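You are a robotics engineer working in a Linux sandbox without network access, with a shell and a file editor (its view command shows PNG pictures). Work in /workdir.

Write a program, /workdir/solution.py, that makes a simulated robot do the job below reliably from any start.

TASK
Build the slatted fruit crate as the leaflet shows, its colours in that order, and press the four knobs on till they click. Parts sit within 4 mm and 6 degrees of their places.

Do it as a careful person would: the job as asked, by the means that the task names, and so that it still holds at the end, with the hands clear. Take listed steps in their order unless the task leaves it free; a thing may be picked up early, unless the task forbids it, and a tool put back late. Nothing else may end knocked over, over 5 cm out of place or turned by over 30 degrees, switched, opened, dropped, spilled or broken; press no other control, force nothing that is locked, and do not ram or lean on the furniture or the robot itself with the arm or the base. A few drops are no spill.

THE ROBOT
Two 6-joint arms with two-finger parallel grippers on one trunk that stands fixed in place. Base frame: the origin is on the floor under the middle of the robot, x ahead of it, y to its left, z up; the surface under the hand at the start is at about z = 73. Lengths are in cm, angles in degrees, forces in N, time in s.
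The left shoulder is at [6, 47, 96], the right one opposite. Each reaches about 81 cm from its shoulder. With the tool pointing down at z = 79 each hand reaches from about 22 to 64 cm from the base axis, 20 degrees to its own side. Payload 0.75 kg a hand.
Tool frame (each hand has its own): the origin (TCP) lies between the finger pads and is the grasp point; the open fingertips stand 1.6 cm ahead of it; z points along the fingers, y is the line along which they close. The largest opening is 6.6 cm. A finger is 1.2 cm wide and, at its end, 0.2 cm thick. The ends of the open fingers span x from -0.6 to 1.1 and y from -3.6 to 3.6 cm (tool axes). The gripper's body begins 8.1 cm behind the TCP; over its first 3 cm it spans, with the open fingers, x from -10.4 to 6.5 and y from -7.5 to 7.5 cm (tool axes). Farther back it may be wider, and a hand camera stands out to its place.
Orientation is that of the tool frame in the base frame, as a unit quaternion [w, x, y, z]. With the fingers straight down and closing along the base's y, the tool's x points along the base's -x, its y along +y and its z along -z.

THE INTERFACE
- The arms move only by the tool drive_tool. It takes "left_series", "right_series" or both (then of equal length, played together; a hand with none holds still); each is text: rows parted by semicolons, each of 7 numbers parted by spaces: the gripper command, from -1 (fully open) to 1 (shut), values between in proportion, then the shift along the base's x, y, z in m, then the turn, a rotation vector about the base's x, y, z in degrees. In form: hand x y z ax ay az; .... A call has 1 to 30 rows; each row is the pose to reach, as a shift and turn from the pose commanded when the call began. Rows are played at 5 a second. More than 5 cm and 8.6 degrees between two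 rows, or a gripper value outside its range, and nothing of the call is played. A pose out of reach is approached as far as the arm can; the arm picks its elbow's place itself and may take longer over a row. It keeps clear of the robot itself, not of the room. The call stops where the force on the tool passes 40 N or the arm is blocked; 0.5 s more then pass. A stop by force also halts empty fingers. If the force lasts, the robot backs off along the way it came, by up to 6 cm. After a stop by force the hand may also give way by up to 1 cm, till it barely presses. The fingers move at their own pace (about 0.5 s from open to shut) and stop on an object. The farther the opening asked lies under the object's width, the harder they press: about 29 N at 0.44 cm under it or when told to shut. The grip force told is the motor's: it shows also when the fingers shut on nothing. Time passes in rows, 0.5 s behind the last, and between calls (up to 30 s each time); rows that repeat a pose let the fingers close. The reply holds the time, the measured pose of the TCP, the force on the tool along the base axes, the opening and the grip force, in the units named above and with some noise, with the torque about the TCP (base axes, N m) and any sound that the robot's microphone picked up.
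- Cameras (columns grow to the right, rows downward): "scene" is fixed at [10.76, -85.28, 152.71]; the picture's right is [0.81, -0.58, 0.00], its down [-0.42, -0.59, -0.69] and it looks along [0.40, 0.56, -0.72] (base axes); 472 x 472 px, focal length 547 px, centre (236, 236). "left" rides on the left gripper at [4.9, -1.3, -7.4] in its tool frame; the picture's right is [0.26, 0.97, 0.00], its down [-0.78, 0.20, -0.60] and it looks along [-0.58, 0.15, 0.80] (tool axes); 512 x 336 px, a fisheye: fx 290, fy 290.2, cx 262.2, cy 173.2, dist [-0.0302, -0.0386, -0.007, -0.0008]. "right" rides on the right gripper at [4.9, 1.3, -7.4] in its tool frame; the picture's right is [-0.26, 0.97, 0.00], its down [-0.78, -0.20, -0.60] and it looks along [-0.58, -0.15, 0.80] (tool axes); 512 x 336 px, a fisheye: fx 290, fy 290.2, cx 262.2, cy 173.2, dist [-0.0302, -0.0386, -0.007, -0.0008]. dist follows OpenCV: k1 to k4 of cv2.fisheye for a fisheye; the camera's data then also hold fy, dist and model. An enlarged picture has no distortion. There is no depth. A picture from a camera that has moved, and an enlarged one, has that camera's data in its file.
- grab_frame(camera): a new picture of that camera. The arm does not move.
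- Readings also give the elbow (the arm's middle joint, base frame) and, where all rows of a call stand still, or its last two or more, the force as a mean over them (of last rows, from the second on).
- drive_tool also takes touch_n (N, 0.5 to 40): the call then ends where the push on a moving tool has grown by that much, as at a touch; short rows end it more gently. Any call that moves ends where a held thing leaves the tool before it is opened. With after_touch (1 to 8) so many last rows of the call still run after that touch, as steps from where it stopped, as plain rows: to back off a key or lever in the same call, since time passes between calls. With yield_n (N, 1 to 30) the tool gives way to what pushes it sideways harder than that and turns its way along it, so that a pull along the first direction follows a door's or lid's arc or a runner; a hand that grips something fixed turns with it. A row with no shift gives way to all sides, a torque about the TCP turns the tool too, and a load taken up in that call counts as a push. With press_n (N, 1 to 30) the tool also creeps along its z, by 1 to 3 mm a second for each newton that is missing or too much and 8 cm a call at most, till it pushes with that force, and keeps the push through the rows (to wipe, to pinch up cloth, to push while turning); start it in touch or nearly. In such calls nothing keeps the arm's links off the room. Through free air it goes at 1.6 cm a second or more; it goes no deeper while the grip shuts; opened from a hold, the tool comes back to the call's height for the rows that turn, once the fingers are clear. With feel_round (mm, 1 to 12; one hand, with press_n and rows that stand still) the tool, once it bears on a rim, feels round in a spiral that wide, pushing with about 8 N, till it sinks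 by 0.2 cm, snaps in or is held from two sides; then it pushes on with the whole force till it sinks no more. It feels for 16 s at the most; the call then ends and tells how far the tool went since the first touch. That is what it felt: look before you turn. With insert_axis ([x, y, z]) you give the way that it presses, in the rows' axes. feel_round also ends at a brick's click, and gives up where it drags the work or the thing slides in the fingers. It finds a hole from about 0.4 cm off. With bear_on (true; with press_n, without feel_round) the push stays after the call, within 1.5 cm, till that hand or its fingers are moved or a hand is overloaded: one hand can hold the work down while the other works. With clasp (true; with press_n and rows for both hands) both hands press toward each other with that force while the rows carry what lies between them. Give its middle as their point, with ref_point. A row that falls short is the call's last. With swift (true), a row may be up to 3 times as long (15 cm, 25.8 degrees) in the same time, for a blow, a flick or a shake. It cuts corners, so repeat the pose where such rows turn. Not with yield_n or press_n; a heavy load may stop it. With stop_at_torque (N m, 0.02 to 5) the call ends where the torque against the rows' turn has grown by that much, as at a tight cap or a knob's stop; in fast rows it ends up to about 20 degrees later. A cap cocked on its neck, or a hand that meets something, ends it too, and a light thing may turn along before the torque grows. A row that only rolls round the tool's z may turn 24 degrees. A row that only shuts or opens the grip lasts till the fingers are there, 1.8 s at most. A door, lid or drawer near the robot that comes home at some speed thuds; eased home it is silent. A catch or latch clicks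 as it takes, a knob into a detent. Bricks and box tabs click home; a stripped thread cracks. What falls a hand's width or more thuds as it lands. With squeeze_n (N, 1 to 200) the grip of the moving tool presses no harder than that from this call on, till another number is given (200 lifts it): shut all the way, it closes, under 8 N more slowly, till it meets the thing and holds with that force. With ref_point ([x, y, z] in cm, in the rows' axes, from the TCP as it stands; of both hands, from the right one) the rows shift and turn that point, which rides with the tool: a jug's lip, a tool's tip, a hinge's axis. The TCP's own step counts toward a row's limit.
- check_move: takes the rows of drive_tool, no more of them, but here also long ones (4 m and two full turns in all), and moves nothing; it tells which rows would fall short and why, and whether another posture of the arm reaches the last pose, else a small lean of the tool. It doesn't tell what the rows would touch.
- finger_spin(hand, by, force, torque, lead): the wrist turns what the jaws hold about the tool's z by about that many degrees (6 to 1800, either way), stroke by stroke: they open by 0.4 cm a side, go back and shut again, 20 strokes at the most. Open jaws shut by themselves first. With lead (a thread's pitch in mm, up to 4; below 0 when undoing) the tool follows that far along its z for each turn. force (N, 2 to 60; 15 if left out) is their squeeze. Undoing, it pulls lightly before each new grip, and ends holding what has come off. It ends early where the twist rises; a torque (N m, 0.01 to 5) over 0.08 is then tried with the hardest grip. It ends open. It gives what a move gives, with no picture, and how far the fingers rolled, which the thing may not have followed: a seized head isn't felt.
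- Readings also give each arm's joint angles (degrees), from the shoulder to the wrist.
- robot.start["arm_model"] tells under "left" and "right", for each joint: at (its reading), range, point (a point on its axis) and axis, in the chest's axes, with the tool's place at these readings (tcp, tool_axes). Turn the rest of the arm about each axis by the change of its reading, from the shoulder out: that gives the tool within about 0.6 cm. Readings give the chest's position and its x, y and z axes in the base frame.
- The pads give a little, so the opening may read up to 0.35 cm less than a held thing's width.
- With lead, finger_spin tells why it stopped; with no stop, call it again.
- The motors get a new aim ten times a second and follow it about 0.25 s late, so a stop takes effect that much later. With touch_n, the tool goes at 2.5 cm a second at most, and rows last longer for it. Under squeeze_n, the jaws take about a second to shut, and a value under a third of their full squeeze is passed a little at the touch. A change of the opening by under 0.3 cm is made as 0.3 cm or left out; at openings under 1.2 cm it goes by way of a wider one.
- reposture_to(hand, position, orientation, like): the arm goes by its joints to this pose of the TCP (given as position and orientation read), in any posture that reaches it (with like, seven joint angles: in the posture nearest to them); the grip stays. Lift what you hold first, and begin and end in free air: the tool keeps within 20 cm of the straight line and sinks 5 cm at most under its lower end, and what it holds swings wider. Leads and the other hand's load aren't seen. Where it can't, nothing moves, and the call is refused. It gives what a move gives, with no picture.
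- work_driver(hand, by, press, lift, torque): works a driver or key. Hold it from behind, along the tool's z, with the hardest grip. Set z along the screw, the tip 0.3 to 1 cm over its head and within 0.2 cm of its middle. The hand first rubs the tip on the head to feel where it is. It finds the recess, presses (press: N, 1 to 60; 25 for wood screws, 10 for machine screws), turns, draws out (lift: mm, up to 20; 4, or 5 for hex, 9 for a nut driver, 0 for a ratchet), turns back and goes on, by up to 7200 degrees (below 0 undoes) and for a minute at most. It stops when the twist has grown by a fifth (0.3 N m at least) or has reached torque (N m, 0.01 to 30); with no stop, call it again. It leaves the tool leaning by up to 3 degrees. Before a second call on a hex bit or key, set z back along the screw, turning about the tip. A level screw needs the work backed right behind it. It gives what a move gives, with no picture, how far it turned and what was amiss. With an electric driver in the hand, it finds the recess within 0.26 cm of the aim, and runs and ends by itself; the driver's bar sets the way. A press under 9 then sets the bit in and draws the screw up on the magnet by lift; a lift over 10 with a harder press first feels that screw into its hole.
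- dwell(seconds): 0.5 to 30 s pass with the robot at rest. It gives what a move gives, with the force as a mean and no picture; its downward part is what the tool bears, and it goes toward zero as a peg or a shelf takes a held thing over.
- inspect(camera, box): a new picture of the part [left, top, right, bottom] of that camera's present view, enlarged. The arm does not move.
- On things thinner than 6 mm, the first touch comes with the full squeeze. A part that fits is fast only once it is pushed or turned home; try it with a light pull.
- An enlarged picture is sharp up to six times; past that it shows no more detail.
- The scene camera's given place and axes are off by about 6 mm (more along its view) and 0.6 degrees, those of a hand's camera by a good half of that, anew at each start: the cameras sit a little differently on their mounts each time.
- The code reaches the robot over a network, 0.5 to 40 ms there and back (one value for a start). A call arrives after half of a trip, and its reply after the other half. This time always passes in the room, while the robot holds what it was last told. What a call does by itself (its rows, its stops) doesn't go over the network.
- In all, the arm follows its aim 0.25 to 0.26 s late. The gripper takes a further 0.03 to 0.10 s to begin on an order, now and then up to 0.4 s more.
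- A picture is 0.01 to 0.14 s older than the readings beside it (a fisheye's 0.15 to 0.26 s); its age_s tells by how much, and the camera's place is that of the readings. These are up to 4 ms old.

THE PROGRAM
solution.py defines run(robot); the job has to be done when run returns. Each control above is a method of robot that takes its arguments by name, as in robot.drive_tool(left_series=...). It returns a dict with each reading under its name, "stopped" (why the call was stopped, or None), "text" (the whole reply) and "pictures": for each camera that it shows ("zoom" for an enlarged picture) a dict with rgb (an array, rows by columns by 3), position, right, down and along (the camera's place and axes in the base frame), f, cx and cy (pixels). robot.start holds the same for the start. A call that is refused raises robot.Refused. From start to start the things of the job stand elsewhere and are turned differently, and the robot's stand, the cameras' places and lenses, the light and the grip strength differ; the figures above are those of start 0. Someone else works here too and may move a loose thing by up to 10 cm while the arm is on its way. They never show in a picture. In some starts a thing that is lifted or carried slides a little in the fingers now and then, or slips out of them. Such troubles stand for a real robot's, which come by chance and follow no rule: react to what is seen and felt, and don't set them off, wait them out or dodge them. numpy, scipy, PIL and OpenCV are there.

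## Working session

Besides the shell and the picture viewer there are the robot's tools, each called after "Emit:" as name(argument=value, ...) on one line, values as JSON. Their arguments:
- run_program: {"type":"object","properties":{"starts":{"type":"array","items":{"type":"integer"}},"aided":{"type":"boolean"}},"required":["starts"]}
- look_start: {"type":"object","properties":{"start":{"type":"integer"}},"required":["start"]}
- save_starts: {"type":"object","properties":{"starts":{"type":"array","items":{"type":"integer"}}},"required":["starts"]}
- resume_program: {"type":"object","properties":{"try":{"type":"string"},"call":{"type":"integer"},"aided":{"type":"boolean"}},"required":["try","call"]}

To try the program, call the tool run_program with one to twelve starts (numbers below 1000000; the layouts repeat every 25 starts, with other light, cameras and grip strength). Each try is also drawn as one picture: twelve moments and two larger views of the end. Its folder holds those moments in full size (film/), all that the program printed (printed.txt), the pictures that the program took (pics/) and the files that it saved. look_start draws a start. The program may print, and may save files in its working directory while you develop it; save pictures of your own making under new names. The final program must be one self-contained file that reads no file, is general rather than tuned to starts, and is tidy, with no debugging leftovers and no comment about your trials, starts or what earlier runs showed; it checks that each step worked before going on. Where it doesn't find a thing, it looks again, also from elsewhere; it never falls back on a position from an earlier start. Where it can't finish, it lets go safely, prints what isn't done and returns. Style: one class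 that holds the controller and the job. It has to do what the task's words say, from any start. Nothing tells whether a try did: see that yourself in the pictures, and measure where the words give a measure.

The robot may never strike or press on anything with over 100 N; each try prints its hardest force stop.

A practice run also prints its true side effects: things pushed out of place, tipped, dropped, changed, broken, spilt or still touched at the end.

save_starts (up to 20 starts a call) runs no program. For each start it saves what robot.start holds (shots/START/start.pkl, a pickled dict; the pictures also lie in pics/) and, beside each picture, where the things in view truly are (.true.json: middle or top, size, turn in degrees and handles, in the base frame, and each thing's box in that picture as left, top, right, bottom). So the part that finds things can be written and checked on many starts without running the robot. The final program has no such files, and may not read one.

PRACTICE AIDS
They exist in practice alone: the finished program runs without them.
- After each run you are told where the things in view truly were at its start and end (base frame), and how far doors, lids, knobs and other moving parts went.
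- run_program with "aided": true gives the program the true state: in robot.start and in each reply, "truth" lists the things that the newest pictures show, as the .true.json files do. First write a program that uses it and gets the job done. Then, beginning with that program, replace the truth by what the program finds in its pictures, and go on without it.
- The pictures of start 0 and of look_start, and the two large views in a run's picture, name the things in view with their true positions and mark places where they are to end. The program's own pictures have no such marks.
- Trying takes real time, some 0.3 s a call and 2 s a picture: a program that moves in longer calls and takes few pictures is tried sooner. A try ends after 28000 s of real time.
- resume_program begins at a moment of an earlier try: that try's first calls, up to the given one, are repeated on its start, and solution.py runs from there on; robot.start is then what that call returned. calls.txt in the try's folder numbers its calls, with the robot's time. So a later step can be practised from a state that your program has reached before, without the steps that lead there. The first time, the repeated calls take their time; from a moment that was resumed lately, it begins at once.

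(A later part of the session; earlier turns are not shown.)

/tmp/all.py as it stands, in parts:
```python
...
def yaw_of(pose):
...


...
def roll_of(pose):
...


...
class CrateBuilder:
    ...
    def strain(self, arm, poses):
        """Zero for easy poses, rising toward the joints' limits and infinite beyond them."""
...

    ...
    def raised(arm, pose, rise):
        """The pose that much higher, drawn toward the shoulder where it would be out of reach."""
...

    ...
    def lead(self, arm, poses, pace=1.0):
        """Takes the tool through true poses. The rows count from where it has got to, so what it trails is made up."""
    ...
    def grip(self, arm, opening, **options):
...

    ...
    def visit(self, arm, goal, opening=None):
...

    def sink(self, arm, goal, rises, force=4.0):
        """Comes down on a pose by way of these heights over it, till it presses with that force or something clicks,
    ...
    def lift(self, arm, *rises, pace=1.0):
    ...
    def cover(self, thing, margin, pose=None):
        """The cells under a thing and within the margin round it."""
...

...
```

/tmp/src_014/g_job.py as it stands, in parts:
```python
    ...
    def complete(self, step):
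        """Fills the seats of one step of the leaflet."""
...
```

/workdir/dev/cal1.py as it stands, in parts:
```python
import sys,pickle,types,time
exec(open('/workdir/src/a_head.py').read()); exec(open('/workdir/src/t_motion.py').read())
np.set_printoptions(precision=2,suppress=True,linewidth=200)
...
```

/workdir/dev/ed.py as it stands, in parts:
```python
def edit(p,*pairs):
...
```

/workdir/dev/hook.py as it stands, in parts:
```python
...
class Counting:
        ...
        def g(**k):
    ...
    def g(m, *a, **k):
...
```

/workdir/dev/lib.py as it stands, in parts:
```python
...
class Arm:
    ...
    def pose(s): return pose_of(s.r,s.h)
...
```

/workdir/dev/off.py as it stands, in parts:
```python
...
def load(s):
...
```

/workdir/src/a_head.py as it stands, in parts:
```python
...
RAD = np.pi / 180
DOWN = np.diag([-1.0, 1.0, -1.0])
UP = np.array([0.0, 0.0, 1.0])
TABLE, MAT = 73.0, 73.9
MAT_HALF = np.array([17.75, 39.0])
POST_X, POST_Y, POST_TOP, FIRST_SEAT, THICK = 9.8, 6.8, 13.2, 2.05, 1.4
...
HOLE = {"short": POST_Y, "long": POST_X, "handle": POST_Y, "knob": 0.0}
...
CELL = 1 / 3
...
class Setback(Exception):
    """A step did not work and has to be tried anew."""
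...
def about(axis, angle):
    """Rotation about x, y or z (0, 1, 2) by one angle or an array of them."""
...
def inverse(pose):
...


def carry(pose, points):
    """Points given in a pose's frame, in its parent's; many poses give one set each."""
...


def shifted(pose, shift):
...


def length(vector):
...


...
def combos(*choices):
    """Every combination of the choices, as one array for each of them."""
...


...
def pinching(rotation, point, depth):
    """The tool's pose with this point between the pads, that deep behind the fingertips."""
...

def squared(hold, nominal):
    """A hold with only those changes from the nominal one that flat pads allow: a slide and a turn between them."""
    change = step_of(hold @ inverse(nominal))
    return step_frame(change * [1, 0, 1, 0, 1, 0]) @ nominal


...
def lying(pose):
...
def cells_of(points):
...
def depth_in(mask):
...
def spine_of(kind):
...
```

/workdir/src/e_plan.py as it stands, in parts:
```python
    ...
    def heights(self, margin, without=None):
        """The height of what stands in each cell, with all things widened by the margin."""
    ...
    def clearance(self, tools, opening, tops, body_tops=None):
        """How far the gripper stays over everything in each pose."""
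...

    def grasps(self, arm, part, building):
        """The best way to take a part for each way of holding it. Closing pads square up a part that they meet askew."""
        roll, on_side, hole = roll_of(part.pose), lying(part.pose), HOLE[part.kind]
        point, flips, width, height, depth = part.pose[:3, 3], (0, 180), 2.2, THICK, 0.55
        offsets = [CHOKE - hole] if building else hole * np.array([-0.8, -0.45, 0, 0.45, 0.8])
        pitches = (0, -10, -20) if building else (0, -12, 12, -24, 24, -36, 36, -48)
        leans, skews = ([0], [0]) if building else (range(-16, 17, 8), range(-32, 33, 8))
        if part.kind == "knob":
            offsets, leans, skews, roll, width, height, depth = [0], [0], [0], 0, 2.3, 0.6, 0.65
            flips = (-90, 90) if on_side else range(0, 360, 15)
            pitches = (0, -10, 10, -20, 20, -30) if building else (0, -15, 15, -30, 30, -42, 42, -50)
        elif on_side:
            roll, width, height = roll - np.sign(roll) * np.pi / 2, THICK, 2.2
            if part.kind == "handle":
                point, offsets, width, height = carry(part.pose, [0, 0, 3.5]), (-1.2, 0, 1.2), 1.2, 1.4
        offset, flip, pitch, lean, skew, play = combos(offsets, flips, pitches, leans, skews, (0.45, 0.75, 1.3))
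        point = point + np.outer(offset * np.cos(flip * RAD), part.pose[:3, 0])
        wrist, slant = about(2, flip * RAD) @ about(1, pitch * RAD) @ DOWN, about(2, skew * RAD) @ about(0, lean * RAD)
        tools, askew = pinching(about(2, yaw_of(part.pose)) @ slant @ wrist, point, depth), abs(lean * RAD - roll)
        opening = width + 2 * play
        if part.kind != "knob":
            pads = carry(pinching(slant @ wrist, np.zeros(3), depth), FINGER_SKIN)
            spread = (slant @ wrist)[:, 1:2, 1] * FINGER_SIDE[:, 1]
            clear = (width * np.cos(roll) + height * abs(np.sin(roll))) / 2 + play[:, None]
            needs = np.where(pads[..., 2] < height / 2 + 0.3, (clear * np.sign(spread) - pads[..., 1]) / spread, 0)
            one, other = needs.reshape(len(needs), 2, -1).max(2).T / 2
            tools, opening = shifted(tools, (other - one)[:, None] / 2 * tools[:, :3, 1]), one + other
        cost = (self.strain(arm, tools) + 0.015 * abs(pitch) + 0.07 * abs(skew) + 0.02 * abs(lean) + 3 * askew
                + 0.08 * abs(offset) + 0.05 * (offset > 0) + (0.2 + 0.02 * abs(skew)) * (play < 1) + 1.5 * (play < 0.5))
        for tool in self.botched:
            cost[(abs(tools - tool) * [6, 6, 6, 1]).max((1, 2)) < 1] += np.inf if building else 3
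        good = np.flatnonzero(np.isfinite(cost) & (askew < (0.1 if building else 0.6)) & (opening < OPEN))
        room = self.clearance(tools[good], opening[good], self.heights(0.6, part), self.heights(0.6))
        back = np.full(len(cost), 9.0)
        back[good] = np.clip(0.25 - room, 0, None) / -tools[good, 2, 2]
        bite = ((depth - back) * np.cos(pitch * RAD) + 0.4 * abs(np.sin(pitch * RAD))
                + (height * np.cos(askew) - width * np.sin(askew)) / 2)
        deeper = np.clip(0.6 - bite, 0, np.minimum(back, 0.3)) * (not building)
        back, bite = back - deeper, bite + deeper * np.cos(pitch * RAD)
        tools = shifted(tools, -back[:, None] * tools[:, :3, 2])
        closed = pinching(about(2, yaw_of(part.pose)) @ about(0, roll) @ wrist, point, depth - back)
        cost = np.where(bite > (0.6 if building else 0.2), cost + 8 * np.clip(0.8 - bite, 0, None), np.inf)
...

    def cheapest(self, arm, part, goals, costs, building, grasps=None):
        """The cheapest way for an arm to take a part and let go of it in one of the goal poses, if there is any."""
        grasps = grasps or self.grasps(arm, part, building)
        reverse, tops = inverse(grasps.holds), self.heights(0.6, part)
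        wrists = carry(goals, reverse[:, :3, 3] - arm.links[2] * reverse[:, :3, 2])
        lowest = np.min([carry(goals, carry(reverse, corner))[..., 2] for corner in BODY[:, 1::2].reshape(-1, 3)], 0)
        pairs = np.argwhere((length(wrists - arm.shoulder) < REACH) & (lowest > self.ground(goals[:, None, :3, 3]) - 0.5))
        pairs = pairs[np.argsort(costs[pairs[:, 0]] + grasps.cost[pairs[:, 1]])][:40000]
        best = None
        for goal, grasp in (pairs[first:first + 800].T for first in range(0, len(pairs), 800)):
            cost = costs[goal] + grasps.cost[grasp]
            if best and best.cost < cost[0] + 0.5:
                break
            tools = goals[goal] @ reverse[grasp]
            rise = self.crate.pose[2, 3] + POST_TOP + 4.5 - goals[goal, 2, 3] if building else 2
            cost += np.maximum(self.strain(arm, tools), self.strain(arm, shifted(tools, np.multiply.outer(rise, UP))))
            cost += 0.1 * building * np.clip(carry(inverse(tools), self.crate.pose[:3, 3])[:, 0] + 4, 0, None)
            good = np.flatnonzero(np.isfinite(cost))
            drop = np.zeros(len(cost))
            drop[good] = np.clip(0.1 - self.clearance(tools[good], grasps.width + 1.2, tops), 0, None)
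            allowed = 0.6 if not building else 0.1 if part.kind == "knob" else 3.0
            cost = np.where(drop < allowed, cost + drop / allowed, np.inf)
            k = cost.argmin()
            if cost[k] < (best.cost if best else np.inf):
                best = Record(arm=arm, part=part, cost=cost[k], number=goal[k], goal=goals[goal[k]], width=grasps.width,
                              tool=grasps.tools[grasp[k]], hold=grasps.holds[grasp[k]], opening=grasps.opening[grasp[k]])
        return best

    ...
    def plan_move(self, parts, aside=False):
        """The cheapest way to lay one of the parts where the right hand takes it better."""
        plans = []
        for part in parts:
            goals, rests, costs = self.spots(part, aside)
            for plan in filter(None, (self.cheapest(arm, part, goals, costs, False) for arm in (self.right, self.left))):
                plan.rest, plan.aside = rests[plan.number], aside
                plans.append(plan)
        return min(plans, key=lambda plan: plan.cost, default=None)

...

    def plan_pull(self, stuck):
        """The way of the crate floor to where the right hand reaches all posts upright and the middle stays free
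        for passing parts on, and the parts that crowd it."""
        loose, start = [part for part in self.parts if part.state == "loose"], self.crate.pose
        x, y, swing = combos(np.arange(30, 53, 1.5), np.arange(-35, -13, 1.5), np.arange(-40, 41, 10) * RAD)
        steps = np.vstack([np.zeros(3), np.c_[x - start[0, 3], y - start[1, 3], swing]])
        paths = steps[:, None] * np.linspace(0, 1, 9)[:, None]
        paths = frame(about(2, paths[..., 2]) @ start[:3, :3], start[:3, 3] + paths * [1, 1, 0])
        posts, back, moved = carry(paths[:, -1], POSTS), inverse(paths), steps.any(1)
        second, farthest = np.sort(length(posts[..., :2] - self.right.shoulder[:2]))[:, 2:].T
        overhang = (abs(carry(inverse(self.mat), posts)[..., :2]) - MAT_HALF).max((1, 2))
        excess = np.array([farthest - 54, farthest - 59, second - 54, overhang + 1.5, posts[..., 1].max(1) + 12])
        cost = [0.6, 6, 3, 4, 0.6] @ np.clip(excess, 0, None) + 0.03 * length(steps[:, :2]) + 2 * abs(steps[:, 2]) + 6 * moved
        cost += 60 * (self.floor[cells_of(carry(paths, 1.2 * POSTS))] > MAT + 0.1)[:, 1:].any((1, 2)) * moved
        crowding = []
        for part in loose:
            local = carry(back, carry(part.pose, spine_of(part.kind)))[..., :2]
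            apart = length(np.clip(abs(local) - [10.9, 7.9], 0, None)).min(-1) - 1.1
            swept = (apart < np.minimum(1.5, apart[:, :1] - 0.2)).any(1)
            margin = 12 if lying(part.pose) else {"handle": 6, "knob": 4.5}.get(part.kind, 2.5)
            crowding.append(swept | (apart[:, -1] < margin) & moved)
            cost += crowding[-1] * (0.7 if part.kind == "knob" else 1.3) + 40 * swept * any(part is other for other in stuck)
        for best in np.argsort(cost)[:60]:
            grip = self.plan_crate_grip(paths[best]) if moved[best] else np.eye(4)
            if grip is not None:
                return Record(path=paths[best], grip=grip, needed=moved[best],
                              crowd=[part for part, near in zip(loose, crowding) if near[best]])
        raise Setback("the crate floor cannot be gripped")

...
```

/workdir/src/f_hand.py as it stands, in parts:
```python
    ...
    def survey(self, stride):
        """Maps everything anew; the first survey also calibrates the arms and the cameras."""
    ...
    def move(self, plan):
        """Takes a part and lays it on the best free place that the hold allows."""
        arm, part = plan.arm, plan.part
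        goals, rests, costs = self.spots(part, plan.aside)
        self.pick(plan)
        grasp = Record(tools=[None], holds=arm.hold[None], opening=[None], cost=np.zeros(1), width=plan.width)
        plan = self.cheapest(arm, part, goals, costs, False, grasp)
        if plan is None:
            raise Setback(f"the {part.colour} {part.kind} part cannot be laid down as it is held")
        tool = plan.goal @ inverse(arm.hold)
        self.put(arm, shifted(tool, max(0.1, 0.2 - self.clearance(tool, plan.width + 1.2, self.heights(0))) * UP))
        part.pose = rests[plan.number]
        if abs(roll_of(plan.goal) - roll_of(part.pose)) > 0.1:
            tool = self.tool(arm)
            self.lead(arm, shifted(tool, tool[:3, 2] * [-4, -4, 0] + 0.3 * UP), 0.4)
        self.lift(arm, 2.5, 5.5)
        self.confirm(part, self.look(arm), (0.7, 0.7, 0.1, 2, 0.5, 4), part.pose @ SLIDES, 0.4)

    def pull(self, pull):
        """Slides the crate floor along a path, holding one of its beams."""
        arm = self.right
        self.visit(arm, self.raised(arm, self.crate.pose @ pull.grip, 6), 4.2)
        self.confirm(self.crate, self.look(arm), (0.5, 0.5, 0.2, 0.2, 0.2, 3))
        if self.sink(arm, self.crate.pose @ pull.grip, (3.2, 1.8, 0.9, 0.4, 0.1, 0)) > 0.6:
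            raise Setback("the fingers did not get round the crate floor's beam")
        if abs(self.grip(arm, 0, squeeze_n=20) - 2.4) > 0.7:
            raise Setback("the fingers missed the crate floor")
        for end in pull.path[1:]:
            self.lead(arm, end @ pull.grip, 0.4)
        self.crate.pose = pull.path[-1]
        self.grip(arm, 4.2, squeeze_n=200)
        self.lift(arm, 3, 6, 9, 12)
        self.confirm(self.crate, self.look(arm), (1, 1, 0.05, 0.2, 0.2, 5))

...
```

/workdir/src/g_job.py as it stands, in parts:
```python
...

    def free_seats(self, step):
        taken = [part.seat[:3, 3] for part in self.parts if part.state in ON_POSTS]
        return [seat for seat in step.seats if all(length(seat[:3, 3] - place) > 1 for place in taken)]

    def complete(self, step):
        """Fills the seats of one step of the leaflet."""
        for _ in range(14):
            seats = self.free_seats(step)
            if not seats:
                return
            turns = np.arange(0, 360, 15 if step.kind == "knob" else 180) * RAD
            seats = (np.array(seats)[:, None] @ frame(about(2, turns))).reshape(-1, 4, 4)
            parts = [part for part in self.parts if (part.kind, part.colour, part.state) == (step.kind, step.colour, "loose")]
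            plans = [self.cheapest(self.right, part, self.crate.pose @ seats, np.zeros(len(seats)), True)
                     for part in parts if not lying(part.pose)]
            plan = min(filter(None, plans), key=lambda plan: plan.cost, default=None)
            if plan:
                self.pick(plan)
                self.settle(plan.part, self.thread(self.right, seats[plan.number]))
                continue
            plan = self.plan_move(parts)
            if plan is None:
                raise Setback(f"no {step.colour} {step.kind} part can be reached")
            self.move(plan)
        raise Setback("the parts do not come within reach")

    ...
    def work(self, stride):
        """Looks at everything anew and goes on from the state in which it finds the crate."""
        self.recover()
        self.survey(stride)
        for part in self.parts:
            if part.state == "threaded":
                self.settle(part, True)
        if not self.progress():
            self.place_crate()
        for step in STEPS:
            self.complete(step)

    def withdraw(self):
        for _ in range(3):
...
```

```bash
cd /workdir; ls runs/015_start1 | head -40; grep -v "^  " runs/015_start1/log.txt | cut -c1-200 | tail -60
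```

```text
calls.txt
film
film.png
fits.pkl
last.pkl
log.txt
pics
printed.txt
solution.py
state0.pkl
state1007.pkl
state1093.pkl
state1179.pkl
state1265.pkl
state1351.pkl
state1437.pkl
state213.pkl
state292.pkl
state300.pkl
state352.pkl
state481.pkl
state559.pkl
state659.pkl
state697.pkl
state749.pkl
state835.pkl
state88.pkl
state921.pkl
views1007.pkl
views1093.pkl
views1179.pkl
views1265.pkl
views1351.pkl
views1437.pkl
views352.pkl
views749.pkl
views835.pkl
views88.pkl
views921.pkl
[292 t328] pick right long blue [43.33  9.9  74.6 ] roll 0 z [-0.01  0.41 -0.91] off -4.6 cost 0.6
[300] SETBACK the fingers missed the blue long part pick<move<complete<work<build<main<run<<module><_run_code<_run_module_
[300 t338] recover
[352 t402] survey 18 mat [ 46.33 -16.33] crate [ 37.76 -18.64] minq 0.80 built 2
[352 t402] pick right long blue [45.19  7.48 74.61] roll 0 z [ 0.27  0.21 -0.94] off -4.4 cost 5.2
[365 t427] put [ 54.91 -21.29  76.53] [ 0.02  0.18 -0.98]
[374 t436] pick right long blue [ 54.95 -16.83  74.58] roll -1 z [ 0.  0. -1.] off -6.5 cost 0.8
[387 t447] thread [0.   6.8  4.15]
[415 t473] settle long blue 
[415 t473] pick left long blue [60.08 15.64 74.58] roll 1 z [ 0.11 -0.74 -0.67] off 8.7 cost 7.0
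[429 t489] put [50.88 -5.85 75.93] [ 0.19 -0.72 -0.67]
[438 t498] pick right long blue [ 53.8  -15.41  74.62] roll 0 z [ 0.  0. -1.] off -6.5 cost 0.9
[452 t513] thread [ 0.   -6.8   4.15]
[481 t536] settle long blue 
[481 t536] pick right short wood [ 37.76 -38.85  74.6 ] roll -0 z [ 0.  0. -1.] off -3.5 cost 0.4
[494 t549] thread [9.8  0.   5.55]
[519 t570] settle short wood 
[519 t570] pick right short wood [ 37.32 -52.18  74.61] roll 0 z [ 0.  0. -1.] off -3.5 cost 0.5
[532 t583] thread [-9.8   0.    5.55]
[559 t605] settle short wood 
[559 t605] pick right long yellow [29.95  5.9  74.59] roll 1 z [ 0.  0. -1.] off -6.5 cost 0.6
[572 t618] thread [ 0.   -6.8   6.95]
[595 t638] settle long yellow 
[595 t638] pick left long yellow [48.92  9.96 74.59] roll 0 z [ 0.  0. -1.] off 0.4 cost -0.5
[609 t653] put [47.8   8.82 75.78] [ 0.02  0.01 -1.  ]
[618 t661] pick right long yellow [47.63  8.13 74.58] roll 0 z [ 0.17  0.3  -0.94] off -7.0 cost 1.1
[632 t678] thread [0.   6.8  6.95]
[659 t702] settle long yellow 
[659 t702] pick right short wood [ 37.83 -44.47  74.6 ] roll -0 z [ 0.  0. -1.] off -3.5 cost 0.5
[672 t714] thread [-9.8   0.    8.35]
[697 t735] settle short wood 
[697] SETBACK no wood short part can be reached complete<work<build<main<run<<module><_run_code<_run_module_as_main
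[697 t735] recover
[749 t798] survey 18 mat [ 46.33 -16.33] crate [ 38.14 -19.59] minq 0.80 built 9
[749] SETBACK no wood short part can be reached complete<work<build<main<run<<module><_run_code<_run_module_as_main
[749 t798] recover
[835 t911] survey 18 mat [ 46.33 -16.33] crate [ 38.13 -19.62] minq 0.77 built 9
[835] SETBACK no wood short part can be reached complete<work<build<main<run<<module><_run_code<_run_module_as_main
[835 t911] recover
[921 t1027] survey 18 mat [ 46.33 -16.33] crate [ 38.13 -19.62] minq 0.79 built 9
[921] SETBACK no wood short part can be reached complete<work<build<main<run<<module><_run_code<_run_module_as_main
[921 t1027] recover
[1007 t1137] survey 18 mat [ 46.33 -16.33] crate [ 38.13 -19.61] minq 0.78 built 9
[1007] SETBACK no wood short part can be reached complete<work<build<main<run<<module><_run_code<_run_module_as_main
[1007 t1137] recover
[1093 t1249] survey 18 mat [ 46.33 -16.33] crate [ 38.13 -19.61] minq 0.78 built 9
[1093] SETBACK no wood short part can be reached complete<work<build<main<run<<module><_run_code<_run_module_as_main
[1093 t1249] recover
[1179 t1359] survey 18 mat [ 46.33 -16.33] crate [ 38.14 -19.62] minq 0.78 built 9
[1179] SETBACK no wood short part can be reached complete<work<build<main<run<<module><_run_code<_run_module_as_main
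[1179 t1359] recover
[1265 t1471] survey 18 mat [ 46.33 -16.33] crate [ 38.14 -19.62] minq 0.77 built 9
[1265] SETBACK no wood short part can be reached complete<work<build<main<run<<module><_run_code<_run_module_as_main
[1265 t1471] recover
[1351 t1581] survey 18 mat [ 46.33 -16.33] crate [ 38.14 -19.62] minq 0.79 built 9
[1351] SETBACK no wood short part can be reached complete<work<build<main<run<<module><_run_code<_run_module_as_main
[1351 t1581] recover
[1437 t1693] survey 18 mat [ 46.33 -16.33] crate [ 38.13 -19.61] minq 0.78 built 9
[1437] SETBACK no wood short part can be reached complete<work<build<main<run<<module><_run_code<_run_module_as_main
[1437 t1693] recover
```

```bash
cd /workdir; cat dev/top.py; grep -v "^  " runs/015_start1/log.txt | cut -c1-200 | head -32; cat dev/per1.py
```

```text
exec(open('/workdir/dev/off.py').read())
COL=dict(wood=(200,160,90),blue=(60,60,220),yellow=(240,220,0),pink=(230,60,160),teal=(0,150,130),red=(230,0,0))
def topmap(m,k=5,title=''):
    im=np.full((int(78*k),int(134*k),3),40,np.uint8)
    P=lambda p: np.int32(np.stack([(52-np.asarray(p)[...,1])*k,(92-np.asarray(p)[...,0])*k],-1))
    t=cv2.resize(np.uint8(m.table[::-1,::-1]),(im.shape[1],im.shape[0]),interpolation=cv2.INTER_NEAREST); im[t>0]=(110,140,170)
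    cv2.fillConvexPoly(im,cv2.convexHull(P(carry(m.mat,block(*(np.array([-1,1])*h for h in MAT_HALF),[0])))),(235,235,235))
    im[cv2.resize(m.floor[::-1,::-1],(im.shape[1],im.shape[0]))>75]=(90,40,40)
    for p in [m.crate]+m.parts: cv2.fillConvexPoly(im,cv2.convexHull(P(carry(p.pose,SHAPES[p.kind].corners))),COL[p.colour])
    for a in (m.left,m.right):
        for r in (50,57): cv2.circle(im,tuple(P(a.shoulder)),r*k,(0,0,0),1)
    cv2.putText(im,title,(5,20),0,.7,(255,255,255),2)
    return im
if __name__=='__main__':
    ims=[]
    for s in sys.argv[1:]:
        d,views,st=pickle.load(open(f'/tmp/map{s}.pkl','rb')); m=CrateBuilder.__new__(CrateBuilder); m.__dict__=d
        ims.append(topmap(m,title=s))
    cv2.imwrite('/tmp/m.png',np.vstack([np.hstack(ims[i:i+2]) for i in range(0,len(ims),2)])[...,::-1])
[0 t0] recover
[88 t102] survey 18 mat [ 46.33 -16.33] crate [ 50.98 -16.24] minq 0.79 built 0
[88 t102] pick right knob red [ 40.42 -27.4   75.04] roll 0 z [ 0.43 -0.25 -0.87] off -0.7 cost 3.4
[103 t139] put [ 51.8  -59.82  74.84] [ 0.13  0.48 -0.87]
[114 t155] pick right knob red [ 33.2  -26.    75.03] roll 0 z [ 0.  0. -1.] off -0.1 cost 3.0
[129 t168] put [ 50.3  -50.72  75.88] [-0. -0. -1.]
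[139 t177] pick right knob red [ 39.91 -18.79  75.04] roll 0 z [ 0.  0. -1.] off -0.4 cost 3.1
[155 t195] put [ 50.3  -63.69  75.11] [ 0. -0. -1.]
[166 t212] pick right knob red [40.11 -9.86 75.03] roll 0 z [ 0.25 -0.07 -0.97] off 0.2 cost 3.5
[181 t226] put [ 46.04 -62.08  75.33] [ 0.13 -0.22 -0.97]
[191 t237] pull [ 50.98 -16.24] [ 37.5 -18.5] 91 91 [2.95 6.8  2.96] [ 0.34  0.   -0.94]
[213 t260] pick right short wood [ 55.79 -38.61  74.61] roll 0 z [ 0.  0. -1.] off -3.5 cost 1.0
[226 t273] thread [-9.8   0.    2.75]
[252 t294] settle short wood 
[252 t294] pick right short wood [ 55.72 -33.    74.61] roll -0 z [ 0.  0. -1.] off -3.5 cost 1.0
[265 t306] thread [9.8  0.   2.75]
[292 t328] settle short wood 
[292 t328] pick right long blue [43.33  9.9  74.6 ] roll 0 z [-0.01  0.41 -0.91] off -4.6 cost 0.6
[300] SETBACK the fingers missed the blue long part pick<move<complete<work<build<main<run<<module><_run_code<_run_module_
[300 t338] recover
[352 t402] survey 18 mat [ 46.33 -16.33] crate [ 37.76 -18.64] minq 0.80 built 2
[352 t402] pick right long blue [45.19  7.48 74.61] roll 0 z [ 0.27  0.21 -0.94] off -4.4 cost 5.2
[365 t427] put [ 54.91 -21.29  76.53] [ 0.02  0.18 -0.98]
[374 t436] pick right long blue [ 54.95 -16.83  74.58] roll -1 z [ 0.  0. -1.] off -6.5 cost 0.8
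[387 t447] thread [0.   6.8  4.15]
[415 t473] settle long blue 
[415 t473] pick left long blue [60.08 15.64 74.58] roll 1 z [ 0.11 -0.74 -0.67] off 8.7 cost 7.0
[429 t489] put [50.88 -5.85 75.93] [ 0.19 -0.72 -0.67]
[438 t498] pick right long blue [ 53.8  -15.41  74.62] roll 0 z [ 0.  0. -1.] off -6.5 cost 0.9
[452 t513] thread [ 0.   -6.8   4.15]
[481 t536] settle long blue 
[481 t536] pick right short wood [ 37.76 -38.85  74.6 ] roll -0 z [ 0.  0. -1.] off -3.5 cost 0.4
exec(open('/workdir/dev/off.py').read())
for s in sys.argv[1:]:
    m,views,st=load(s); t0=time.time(); notes=[]; m.calibrate(views); m.balance_white(views); t1=time.time()
    sh=m.top_view(views); m.map_furniture(sh); t2=time.time()
    m.map_crate(sh,views); m.map_parts(sh,views); m.map_floor(); t3=time.time()
    print('start',s,'t %.1f %.1f %.1f'%(t1-t0,t2-t1,t3-t2),np.array([n[2:] for n in notes[:2]]).ravel(),m.right.errors[6:9],m.left.errors[6:9],len(m.parts),len(notes)-2)
    D=[truth_of(p,st['truth']) for p in [m.crate]+m.parts]; mean=np.median([d for t,d in D],0)
    for p,(t,d) in zip([m.crate]+m.parts,D):
        tilt=np.degrees(np.arccos(p.pose[2,2])); dy=wrap(yaw_of(p.pose)/RAD-t['yaw'],180); q=round(p.quality,2)
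        if p.kind=='knob': print('   knob',p.pose[:3,3],p.pose[:3,2] if lying(p.pose) else '',q,end=''); continue
        if t['tilt'] or abs(tilt-t['tilt'])>4 or length(d-mean)>.5 or q<.55 or p.kind=='crate': print('  ',p.kind,p.colour,d-mean,'dyaw %.1f tilt %.0f/%d'%(dy,tilt,t['tilt']),q)
    print(); pickle.dump((m.__dict__|{'robot':None},views,st),open(f'/tmp/map{s}.pkl','wb'))
```

View /workdir/runs/015_start1/film.png

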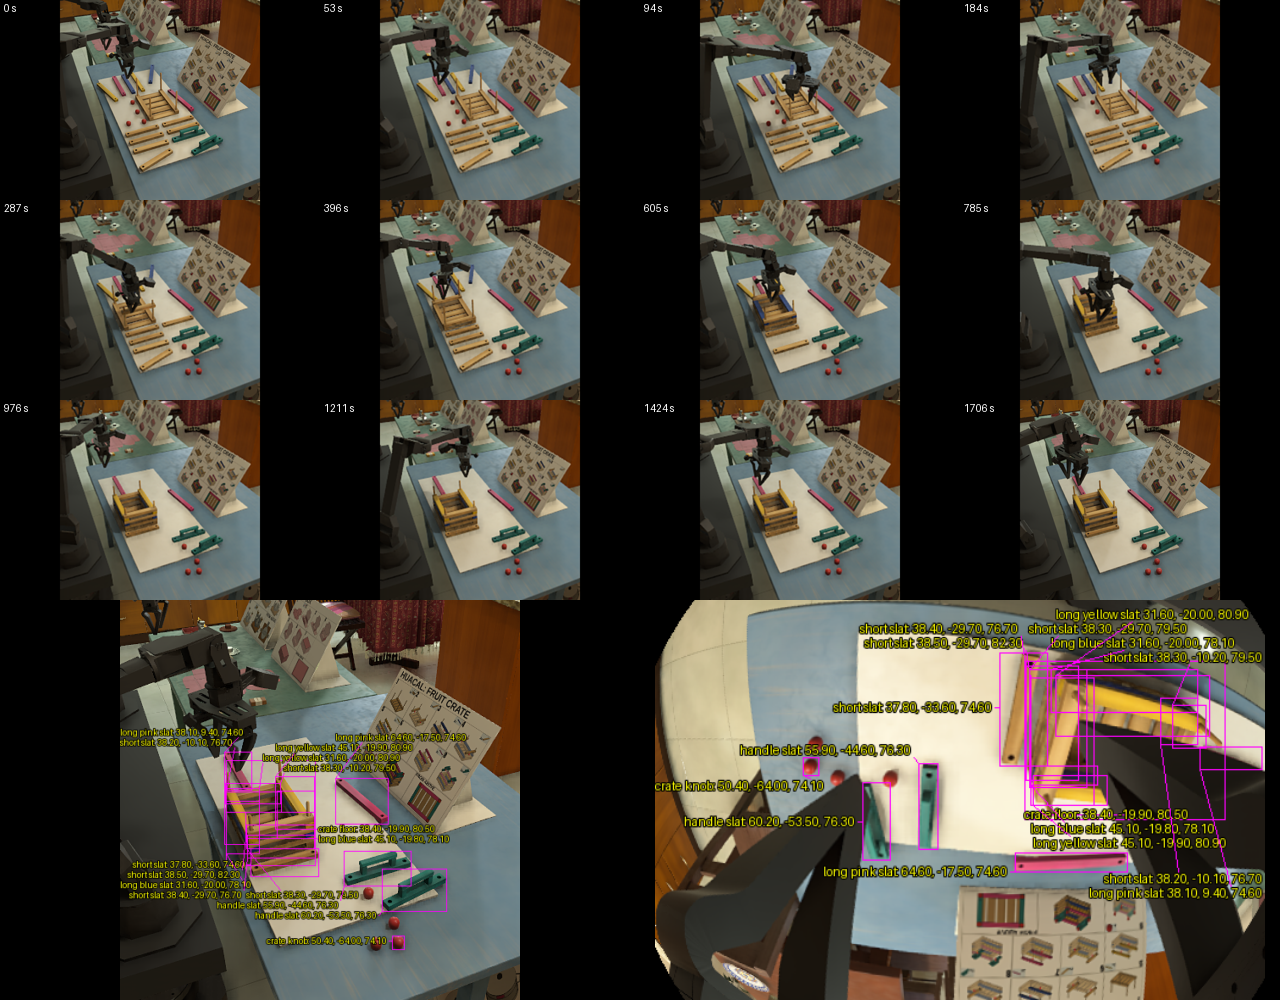

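```bash
cd /workdir; cp -r src /tmp/src_015; cat > /tmp/e1.py <<'EOF'
exec(open('/workdir/dev/ed.py').read())
edit('src/e_plan.py',
 ('    def grasps(self, arm, part, building):', '    def grasps(self, arm, part, building, walls=0):'),
 ('''        room = self.clearance(tools[good], opening[good], self.heights(0.6, part), self.heights(0.6))
''','''        whole = np.maximum(self.heights(0.6), walls)
        others = np.maximum(self.heights(0.6, part), self.heights(CELL) if part.kind == "handle" and on_side else walls)
        room = self.clearance(tools[good], opening[good], others, whole)
'''),
 ('''    def cheapest(self''','''    def apart(self, part):
        """How far a part's middle line is from the crate."""
        local = carry(inverse(self.crate.pose) @ part.pose, spine_of(part.kind))[:, :2]
        return length(np.clip(abs(local) - CRATE_HALF, 0, None)).min()

    def hemmed_in(self, part):
        """Whether no hand could take a part with ease once the crate has its walls."""
        walls = self.cover(self.crate, 1.4) * (MAT + POST_TOP)
        return self.apart(part) < 9 and all(self.grasps(arm, part, False, walls).cost.min(initial=9) > 3
                                            for arm in (self.right, self.left))

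    def cheapest(self'''),
 ('''    def plan_pull(self''','''    def plan_drag(self, parts):
        """The best way to draw one end of a slat into the open, with the tips of the shut fingers on it."""
        end, way, yaw, pitch = combos((-1, 1), range(0, 360, 20), range(0, 360, 20), range(-40, 41, 20))
        shifts, plans = np.linspace(0, 7, 5)[:, None, None] * about(2, way * RAD)[..., 0], []
        for part, arm in itertools.product(parts, (self.right, self.left)):
            space = np.minimum(depth_in(self.table & (self.heights(0, part) < MAT + 0.2)), 8)
            points = carry(part.pose, np.outer(end, [HOLE[part.kind], 0, 0])) + (1.1 if lying(part.pose) else 0.7) * UP
            tools = pinching(about(2, yaw * RAD) @ about(1, pitch * RAD) @ DOWN, points + shifts, 0)
            room = space[cells_of(points + shifts)]
            cost = self.strain(arm, tools).max(0) + 0.02 * abs(abs(pitch) - 20) - room.mean(0) - room[-1]
            cost[room.min(0) < np.minimum(room[0], 1.5)] = np.inf
            good = np.flatnonzero(np.isfinite(cost))
            good = good[self.clearance(tools[:, good], 0.0, self.heights(0.6, part)).min(0) > 0.1]
            if len(good):
                best = good[cost[good].argmin()]
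                plans.append(Record(arm=arm, part=part, cost=cost[best], tools=tools[:, best]))
        return min(plans, key=lambda plan: plan.cost, default=None)

    def plan_pull(self'''),
 ('abs(local) - [10.9, 7.9], 0','abs(local) - CRATE_HALF, 0'))
edit('src/a_head.py',('MAT_HALF = np.array([17.75, 39.0])','MAT_HALF, CRATE_HALF = np.array([17.75, 39.0]), np.array([10.9, 7.9])'))
edit('src/f_hand.py',
 ('''    def pull(self, pull):''','''    def drag(self, plan):
        """Slides a slat that cannot be gripped where it lies."""
        arm = plan.arm
        self.visit(arm, self.raised(arm, plan.tools[0], 5.5), 3.6)
        self.grip(arm, 0)
        if self.sink(arm, plan.tools[0], (3.2, 1.8, 0.9, 0.4, 0.1, 0)) > 0.6:
            raise Setback(f"the fingers did not get to the {plan.part.colour} {plan.part.kind} part")
        self.lead(arm, shifted(plan.tools, -0.6 * UP), 0.3)
        self.lift(arm, 2, 5)
        self.survey(2)

    def pull(self, pull):'''))
edit('src/g_job.py',
 ('''    def free_seats(self''','''    def make_room(self):
        """Lays aside the parts that the growing crate would hem in."""
        self.reserved = self.cover(self.crate, 4)
        for part in self.parts:
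            plan = part.state == "loose" and self.hemmed_in(part) and self.plan_move([part], aside=True)
            if plan:
                self.move(plan)
        self.reserved[:] = False

    def free_seats(self'''),
 ('key=lambda plan: plan.cost, default=None)','key=lambda plan: plan.cost + 0.4 * min(self.apart(plan.part), 9), default=None)'),
 ('''            if plan is None:
                raise Setback(f"no {step.colour} {step.kind} part can be reached")
            self.move(plan)
''','''            if plan:
                self.move(plan)
                continue
            plan = step.kind != "knob" and self.plan_drag(parts)
            if not plan:
                raise Setback(f"no {step.colour} {step.kind} part can be reached")
            self.drag(plan)
'''),
 ('''            self.complete(step)
''','''            self.complete(step)
            self.make_room()
'''))
EOF
python /tmp/e1.py; grep -v "^  " runs/015_start11/log.txt | cut -c1-170 | awk '/handle/{f=1} f' | tail -n 75
```

```text
[942 t932] pick right handle teal [ 48.77 -55.33  74.46] roll -1 z [ 0.  0. -1.] off -3.4 cost 0.4
[955 t943] thread [-9.8   0.   11.15]
[977 t962] settle handle teal 
[977 t962] pick right handle teal [ 68.61 -54.13  74.19] roll 97 z [ 0.43  0.21 -0.88] off -1.5 cost 4.2
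[985] SETBACK the fingers missed the teal handle part pick<move<complete<work<build<main<run<<module><_run_code<_run_module_
[985 t970] recover
[1037 t1032] survey 18 mat [ 47.33 -14.67] crate [ 40.05 -21.09] minq 0.75 built 13
[1037 t1032] pick right handle teal [ 68.24 -53.87  74.2 ] roll 97 z [ 0.37  0.17 -0.91] off -2.1 cost 3.5
[1047] SETBACK the fingers missed the teal handle part pick<move<complete<work<build<main<run<<module><_run_code<_run_module_
[1047 t1051] recover
[1133 t1153] survey 18 mat [ 47.33 -14.67] crate [ 40.05 -21.06] minq 0.75 built 13
[1133 t1153] pick right handle teal [ 67.78 -53.84  74.17] roll 97 z [ 0.37  0.16 -0.91] off -0.9 cost 3.2
[1141] SETBACK the fingers missed the teal handle part pick<move<complete<work<build<main<run<<module><_run_code<_run_module_
[1141 t1172] recover
[1227 t1273] survey 18 mat [ 47.33 -14.67] crate [ 40.04 -21.07] minq 0.74 built 13
[1227 t1273] pick right handle teal [ 67.37 -53.72  74.17] roll 97 z [ 0.35  0.21 -0.91] off -1.3 cost 3.0
[1235] SETBACK the fingers missed the teal handle part pick<move<complete<work<build<main<run<<module><_run_code<_run_module_
[1235 t1290] recover
[1321 t1390] survey 18 mat [ 47.33 -14.67] crate [ 40.05 -21.06] minq 0.75 built 13
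[1321 t1390] pick right handle teal [ 66.74 -53.45  74.19] roll 97 z [ 0.32  0.25 -0.91] off -2.1 cost 2.3
[1329] SETBACK the fingers missed the teal handle part pick<move<complete<work<build<main<run<<module><_run_code<_run_module_
[1329 t1410] recover
[1415 t1511] survey 18 mat [ 47.33 -14.67] crate [ 40.05 -21.07] minq 0.71 built 13
[1415 t1511] pick right handle teal [ 66.47 -53.41  74.19] roll 97 z [ 0.36  0.23 -0.9 ] off -1.5 cost 1.8
[1428 t1532] put [ 59.61 -65.2   78.07] [ 0.42 -0.85 -0.32]
[1438] SETBACK the teal handle part is not where it should be confirm<move<complete<work<build<main<run<<module><_run_code<_run_modu
[1438 t1545] recover
[1524 t1645] survey 18 mat [ 47.33 -14.67] crate [ 40.04 -21.05] minq 0.75 built 13
[1524 t1645] pick right handle teal [ 60.25 -69.71  74.19] roll 98 z [ 0.11 -0.39 -0.91] off 2.1 cost 0.2
[1537 t1665] put [ 42.81 -46.75  78.83] [-0.33  0.9  -0.29]
[1548] SETBACK the teal handle part is not where it should be confirm<move<complete<work<build<main<run<<module><_run_code<_run_modu
[1548 t1682] recover
[1634 t1784] survey 18 mat [ 47.33 -14.67] crate [ 40.04 -21.05] minq 0.70 built 13
[1634 t1784] pick right handle teal [ 36.59 -45.38  75.09] roll 97 z [-0.07 -0.12 -0.99] off 0.4 cost -1.2
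[1647 t1804] put [ 39.83 -45.93  79.03] [-0.67  0.66 -0.34]
[1658] SETBACK the teal handle part is not where it should be confirm<move<complete<work<build<main<run<<module><_run_code<_run_modu
[1658 t1821] recover
[1744 t1924] survey 18 mat [ 47.33 -14.67] crate [ 40.03 -21.05] minq 0.73 built 13
[1744 t1924] pick right handle teal [ 42.11 -38.53  75.07] roll -96 z [ 0.15  0.38 -0.91] off -0.9 cost 0.5
[1757 t1948] put [ 41.97 -40.64  78.86] [ 0.41  0.84 -0.34]
[1767] SETBACK the teal handle part is not where it should be confirm<move<complete<work<build<main<run<<module><_run_code<_run_modu
[1767 t1961] recover
[1853 t2064] survey 18 mat [ 47.33 -14.67] crate [ 39.84 -20.34] minq 0.70 built 13
[1853 t2064] pick right handle teal [ 38.03 -37.69  75.05] roll -95 z [ 0.24  0.42 -0.88] off -1.5 cost 6.6
[1860] SETBACK the fingers missed the teal handle part pick<move<complete<work<build<main<run<<module><_run_code<_run_module_
[1860 t2082] recover
```

```bash
cd /workdir; cat dev/off.py; cat > /tmp/e2.py <<'EOF'
exec(open('/workdir/dev/ed.py').read())
edit('src/e_plan.py',
 ('''            rise = self.crate.pose[2, 3] + POST_TOP + 4.5 - goals[goal, 2, 3] if building else 2
            cost += np.maximum(self.strain(arm, tools), self.strain(arm, shifted(tools, np.multiply.outer(rise, UP))))
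''','''            rise = self.crate.pose[2, 3] + POST_TOP + 4.5 - goals[goal, 2, 3] if building else 2
            ends = np.array([tools, backed(tools)] if lying(part.pose) else [tools])
            cost += np.maximum(self.strain(arm, tools), self.strain(arm, shifted(ends[-1], np.multiply.outer(rise, UP))))
'''),
 ('self.clearance(tools[good], grasps.width + 1.2, tops), 0, None)','self.clearance(ends[:, good], grasps.width + 1.2, tops).min(0), 0, None)'))
edit('src/a_head.py',
 ('''def squared(hold''','''def backed(tool):
    """The tool drawn back level from a part that it has set upright."""
    return shifted(tool, tool[..., :3, 2] * [-5.5, -5.5, 0])


def squared(hold'''))
edit('src/f_hand.py',
 ('''            tool = self.tool(arm)
            self.lead(arm, shifted(tool, tool[:3, 2] * [-4, -4, 0] + 0.3 * UP), 0.4)
''','''            if part.kind == "handle":
                self.grip(arm, 4.2)
            tool = self.tool(arm)
            self.lead(arm, np.linspace(tool, shifted(backed(tool), 0.2 * UP), 4)[1:], 0.4)
'''))
EOF
python /tmp/e2.py; dev/build.sh dev/m1.py; ls runs/015_start11/state*; grep -v "^  " runs/015_start5/log.txt | cut -c1-170 | awk '/handle/{f=1} f' | head -n 30
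```

```text
import sys,pickle,types,time,glob
exec(compile(''.join(open(f).read() for f in sorted(glob.glob('/workdir/src/[a-p]_*.py'))),'/tmp/all.py','exec'))
open('/tmp/all.py','w').write(''.join(open(f).read() for f in sorted(glob.glob('/workdir/src/[a-p]_*.py'))))
np.set_printoptions(precision=2,suppress=True,linewidth=200)
def load(s):
    st,out=pickle.load(open(f'/workdir/runs/009_start{s}/survey.pkl','rb'))
    m=CrateBuilder(types.SimpleNamespace(start=st)); arms=dict(left=m.left,right=m.right)
    views=[m.new_view(o['pic'],arms.get(o['cam'])) for o in out[:-1]]
    return m,views,st
def draw(m,view,things,z=2,poses=None):
    im=cv2.resize(view.rgb,None,fx=z,fy=z,interpolation=cv2.INTER_CUBIC)
    for i,p in enumerate(things):
        e=m.edge_shifts(p,p.pose if poses is None else poses[i],view,0.25,m.solids(p,p.pose[:3,3]),.03)
        if e is None: continue
        for a,b,s,o in zip(pixels(view,e.place),pixels(view,e.place+e.across*e.shift[:,None]),e.strength,e.outline):
            cv2.circle(im,tuple(np.int32((a+.5)*z-.5)),1,(0,255,0) if o else (0,255,255),-1)
            if s>.3: cv2.circle(im,tuple(np.int32((b+.5)*z-.5)),0,(255,0,0),-1)
    return im
def truth_of(p,truth):
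    nm={'crate':'crate floor','knob':'crate knob','handle':'handle slat','short':'short slat'}.get(p.kind,f'long {p.colour} slat')
    c=p.pose[:3,3]+p.pose[:3,2]*{'crate':6.6,'handle':1.7}.get(p.kind,0)
    T=[t for t in truth if t['name']==nm]
    if not T: return None,None
    t=min(T,key=lambda t:length(c-t['centre'])); return t,c-t['centre']
1637 solution.py
runs/015_start11/state0.pkl
runs/015_start11/state1037.pkl
runs/015_start11/state1047.pkl
runs/015_start11/state1133.pkl
runs/015_start11/state1141.pkl
runs/015_start11/state1227.pkl
runs/015_start11/state1235.pkl
runs/015_start11/state1321.pkl
runs/015_start11/state1329.pkl
runs/015_start11/state1415.pkl
runs/015_start11/state1438.pkl
runs/015_start11/state1524.pkl
runs/015_start11/state1548.pkl
runs/015_start11/state1634.pkl
runs/015_start11/state1658.pkl
runs/015_start11/state1744.pkl
runs/015_start11/state1767.pkl
runs/015_start11/state1853.pkl
runs/015_start11/state1860.pkl
runs/015_start11/state255.pkl
runs/015_start11/state338.pkl
runs/015_start11/state480.pkl
runs/015_start11/state562.pkl
runs/015_start11/state639.pkl
runs/015_start11/state693.pkl
runs/015_start11/state749.pkl
runs/015_start11/state845.pkl
runs/015_start11/state88.pkl
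runs/015_start11/state942.pkl
runs/015_start11/state985.pkl
[1192 t1314] pick right handle teal [ 61.04 -51.21  74.32] roll 9 z [ 0.15  0.2  -0.97] off 0.2 cost -1.6
[1205 t1327] put [ 62.41 -56.01  75.22] [ 0.17  0.01 -0.99]
[1214 t1335] pick right handle teal [ 62.55 -56.1   73.6 ] roll -0 z [ 0.  0. -1.] off -3.5 cost 0.4
[1227 t1346] thread [ 9.8   0.   11.15]
[1247 t1364] settle handle teal 
[1247 t1364] pick right handle teal [ 41.08 -54.14  74.18] roll -97 z [ 0.02  0.14 -0.99] off 0.8 cost -0.7
[1260 t1378] put [ 48.13 -45.91  78.81] [ 0.    0.96 -0.29]
[1270] SETBACK the teal handle part is not where it should be confirm<move<complete<work<build<main<run<<module><_run_code<_run_modu
[1270 t1392] recover
[1339 t1485] study [ 37.04 -61.95  74.3 ] [0.87 0.49 0.05] 0.88
[1357 t1511] study [31.9  22.19 74.26] [-0.99  0.09  0.06] 0.82
[1357 t1511] survey 18 mat [ 51.33 -10.33] crate [ 42.52 -25.52] minq 0.80 built 13
[1357 t1511] pick right handle teal [ 51.46 -39.13  74.6 ] roll 0 z [-0.29 -0.18 -0.94] off 4.0 cost 2.4
[1371 t1531] thread [-9.8   0.   11.15]
[1391 t1551] settle handle teal 
[1391 t1551] pick right knob red [ 41.7  -62.18  74.15] roll 0 z [ 0.  0. -1.] off 0.4 cost 0.0
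[1406 t1563] thread [ 9.8  6.8 13.2]
[1428 t1581] settle knob red 
[1428 t1581] press knob 0 22
[1447 t1595] pick right knob red [43.91 -5.99 75.09] roll 0 z [ 0.  0. -1.] off 0.4 cost 0.0
[1462 t1606] thread [ 9.8 -6.8 13.2]
[1486 t1628] settle knob red 
[1486 t1628] press knob 0 22
[1508 t1644] pick right knob red [ 37.04 -61.95  74.3 ] roll 87 z [-0.43 -0.25 -0.87] off 0.0 cost -1.3
[1523 t1660] put [ 53.08 -56.48  75.09] [ 0.59  0.59 -0.54]
[1533 t1670] pick right knob red [ 53.68 -55.85  74.22] roll 0 z [ 0.  0. -1.] off 0.1 cost 0.0
[1548 t1682] thread [-9.8  6.8 13.2]
[1570 t1699] settle knob red 
[1570 t1699] press knob 0 22
[1590 t1714] pick left knob red [31.9  22.19 74.26] roll 87 z [ 0.5  -0.05 -0.87] off -0.0 cost -0.4
```

```bash
cd /workdir; cat > /tmp/t1.py <<'EOF'
exec(open('/workdir/dev/off.py').read())
def st(p):
    m=CrateBuilder.__new__(CrateBuilder); m.__dict__=pickle.load(open('/workdir/runs/'+p,'rb')); return m
for f in ('015_start11/state985.pkl','015_start11/state1415.pkl','015_start11/state1524.pkl','015_start11/state1853.pkl'):
    m=st(f); m.botched=[]
    p=[p for p in m.parts if p.kind=='handle' and lying(p.pose)][0]
    t0=time.time(); g=m.grasps(m.right,p,False); print(f,p.pose[:3,3],'yaw %.0f'%(yaw_of(p.pose)/RAD),len(g.cost),'%.1f'%(time.time()-t0))
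    for k in np.argsort(g.cost)[:5]:
        T=inverse(p.pose)@g.tools[k]; print('  cost %.1f open %.1f'%(g.cost[k],g.opening[k]),T[:3,3],'z',T[:3,2],'y',T[:3,1])
    t0=time.time(); pl=m.plan_move([p]); 
    if pl: print('  plan %.1f'%pl.cost,pl.goal[:3,3],'roll %.0f'%(roll_of(pl.goal)/RAD),(pl.goal@inverse(pl.hold))[:3,2],'%.1f'%(time.time()-t0))
for f in ('015_start1/state213.pkl','015_start1/state292.pkl','015_start1/state697.pkl'):
    m=st(f); t0=time.time()
    print(f,[(p.kind,round(m.apart(p),1),m.hemmed_in(p)) for p in m.parts if p.state=='loose' and m.apart(p)<12],'%.1f'%(time.time()-t0))
p=[p for p in m.parts if p.kind=='short' and p.state=='loose']; t0=time.time()
pl=m.plan_drag(p); print(pl.arm.hand,pl.cost,pl.tools[:,:3,3],pl.tools[0,:3,:3],p[0].pose[:3,3],time.time()-t0)
EOF
OMP_NUM_THREADS=1 timeout 300 python /tmp/t1.py 2>&1 | head -60
```

```text
015_start11/state985.pkl [ 68.59 -53.98  74.04] yaw 58 1 0.1
  cost 9.7 open 2.9 [-1.63  1.83  2.74] z [ 0.41 -0.84  0.37] y [ 0.   -0.4  -0.92]
  plan 8.6 [ 43.   -45.5   74.93] roll 20 [ 0.54  0.78 -0.31] 0.3
015_start11/state1415.pkl [ 66.47 -53.41  74.19] yaw 50 16 0.1
  cost 4.5 open 3.1 [0.12 1.35 3.15] z [ 0.41 -0.88  0.24] y [-0.    0.26  0.97]
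  cost 4.9 open 3.3 [-2.33  1.47  3.24] z [ 0.41 -0.9   0.17] y [-0.14  0.12  0.98]
  cost 5.0 open 3.1 [-1.14  1.65  3.07] z [ 0.21 -0.94  0.25] y [ 0.   -0.26 -0.97]
  cost 5.6 open 2.5 [-0.31  1.67  3.06] z [ 0.41 -0.88  0.24] y [ 0.   -0.26 -0.97]
  cost 5.8 open 2.7 [-2.    1.79  3.24] z [ 0.58 -0.79  0.18] y [ 0.14 -0.12 -0.98]
  plan 3.4 [ 41.5  -45.5   74.93] roll 20 [ 0.32  0.9  -0.31] 0.4
015_start11/state1524.pkl [ 60.25 -69.71  74.19] yaw 106 15 0.1
  cost 3.2 open 2.9 [1.55 1.81 3.25] z [-0.41 -0.91  0.13] y [-0.    0.14  0.99]
  cost 3.5 open 2.9 [0.35 1.81 3.25] z [-0.41 -0.91  0.13] y [-0.    0.14  0.99]
  cost 3.8 open 2.9 [1.13 1.69 3.27] z [-0.21 -0.97  0.13] y [-0.    0.14  0.99]
  cost 3.9 open 2.9 [1.96 1.56 3.28] z [-0.21 -0.97  0.13] y [-0.   -0.14 -0.99]
  cost 4.0 open 2.9 [-0.85  1.81  3.25] z [-0.41 -0.91  0.13] y [-0.    0.14  0.99]
  plan 2.2 [ 43.   -45.5   74.93] roll 20 [-0.32  0.89 -0.31] 0.3
015_start11/state1853.pkl [ 38.03 -37.69  75.05] yaw 21 0 0.3
015_start1/state213.pkl [('short', np.float64(3.8), True), ('short', np.float64(9.4), np.False_), ('short', np.float64(4.9), False), ('short', np.float64(9.9), np.False_), ('long', np.float64(7.6), False), ('long', np.float64(8.5), False), ('long', np.float64(4.1), False), ('long', np.float64(7.7), False)] 1.9
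015_start1/state292.pkl [('short', np.float64(3.7), True), ('short', np.float64(9.3), np.False_), ('long', np.float64(7.7), False), ('long', np.float64(8.5), False), ('long', np.float64(4.3), False), ('long', np.float64(7.7), False)] 1.5
015_start1/state697.pkl [('short', np.float64(2.8), True), ('long', np.float64(8.6), False)] 0.5
right -13.255505180358886 [[ 44.36 -33.84  76.79]
 [ 43.49 -35.36  76.79]
 [ 42.61 -36.87  76.79]
 [ 41.74 -38.39  76.79]
 [ 40.86 -39.9   76.79]] [[-0.13 -0.98  0.11]
 [-0.75  0.17  0.63]
 [-0.64  0.   -0.77]] [ 37.68 -33.25  74.59] 0.22528839111328125
```

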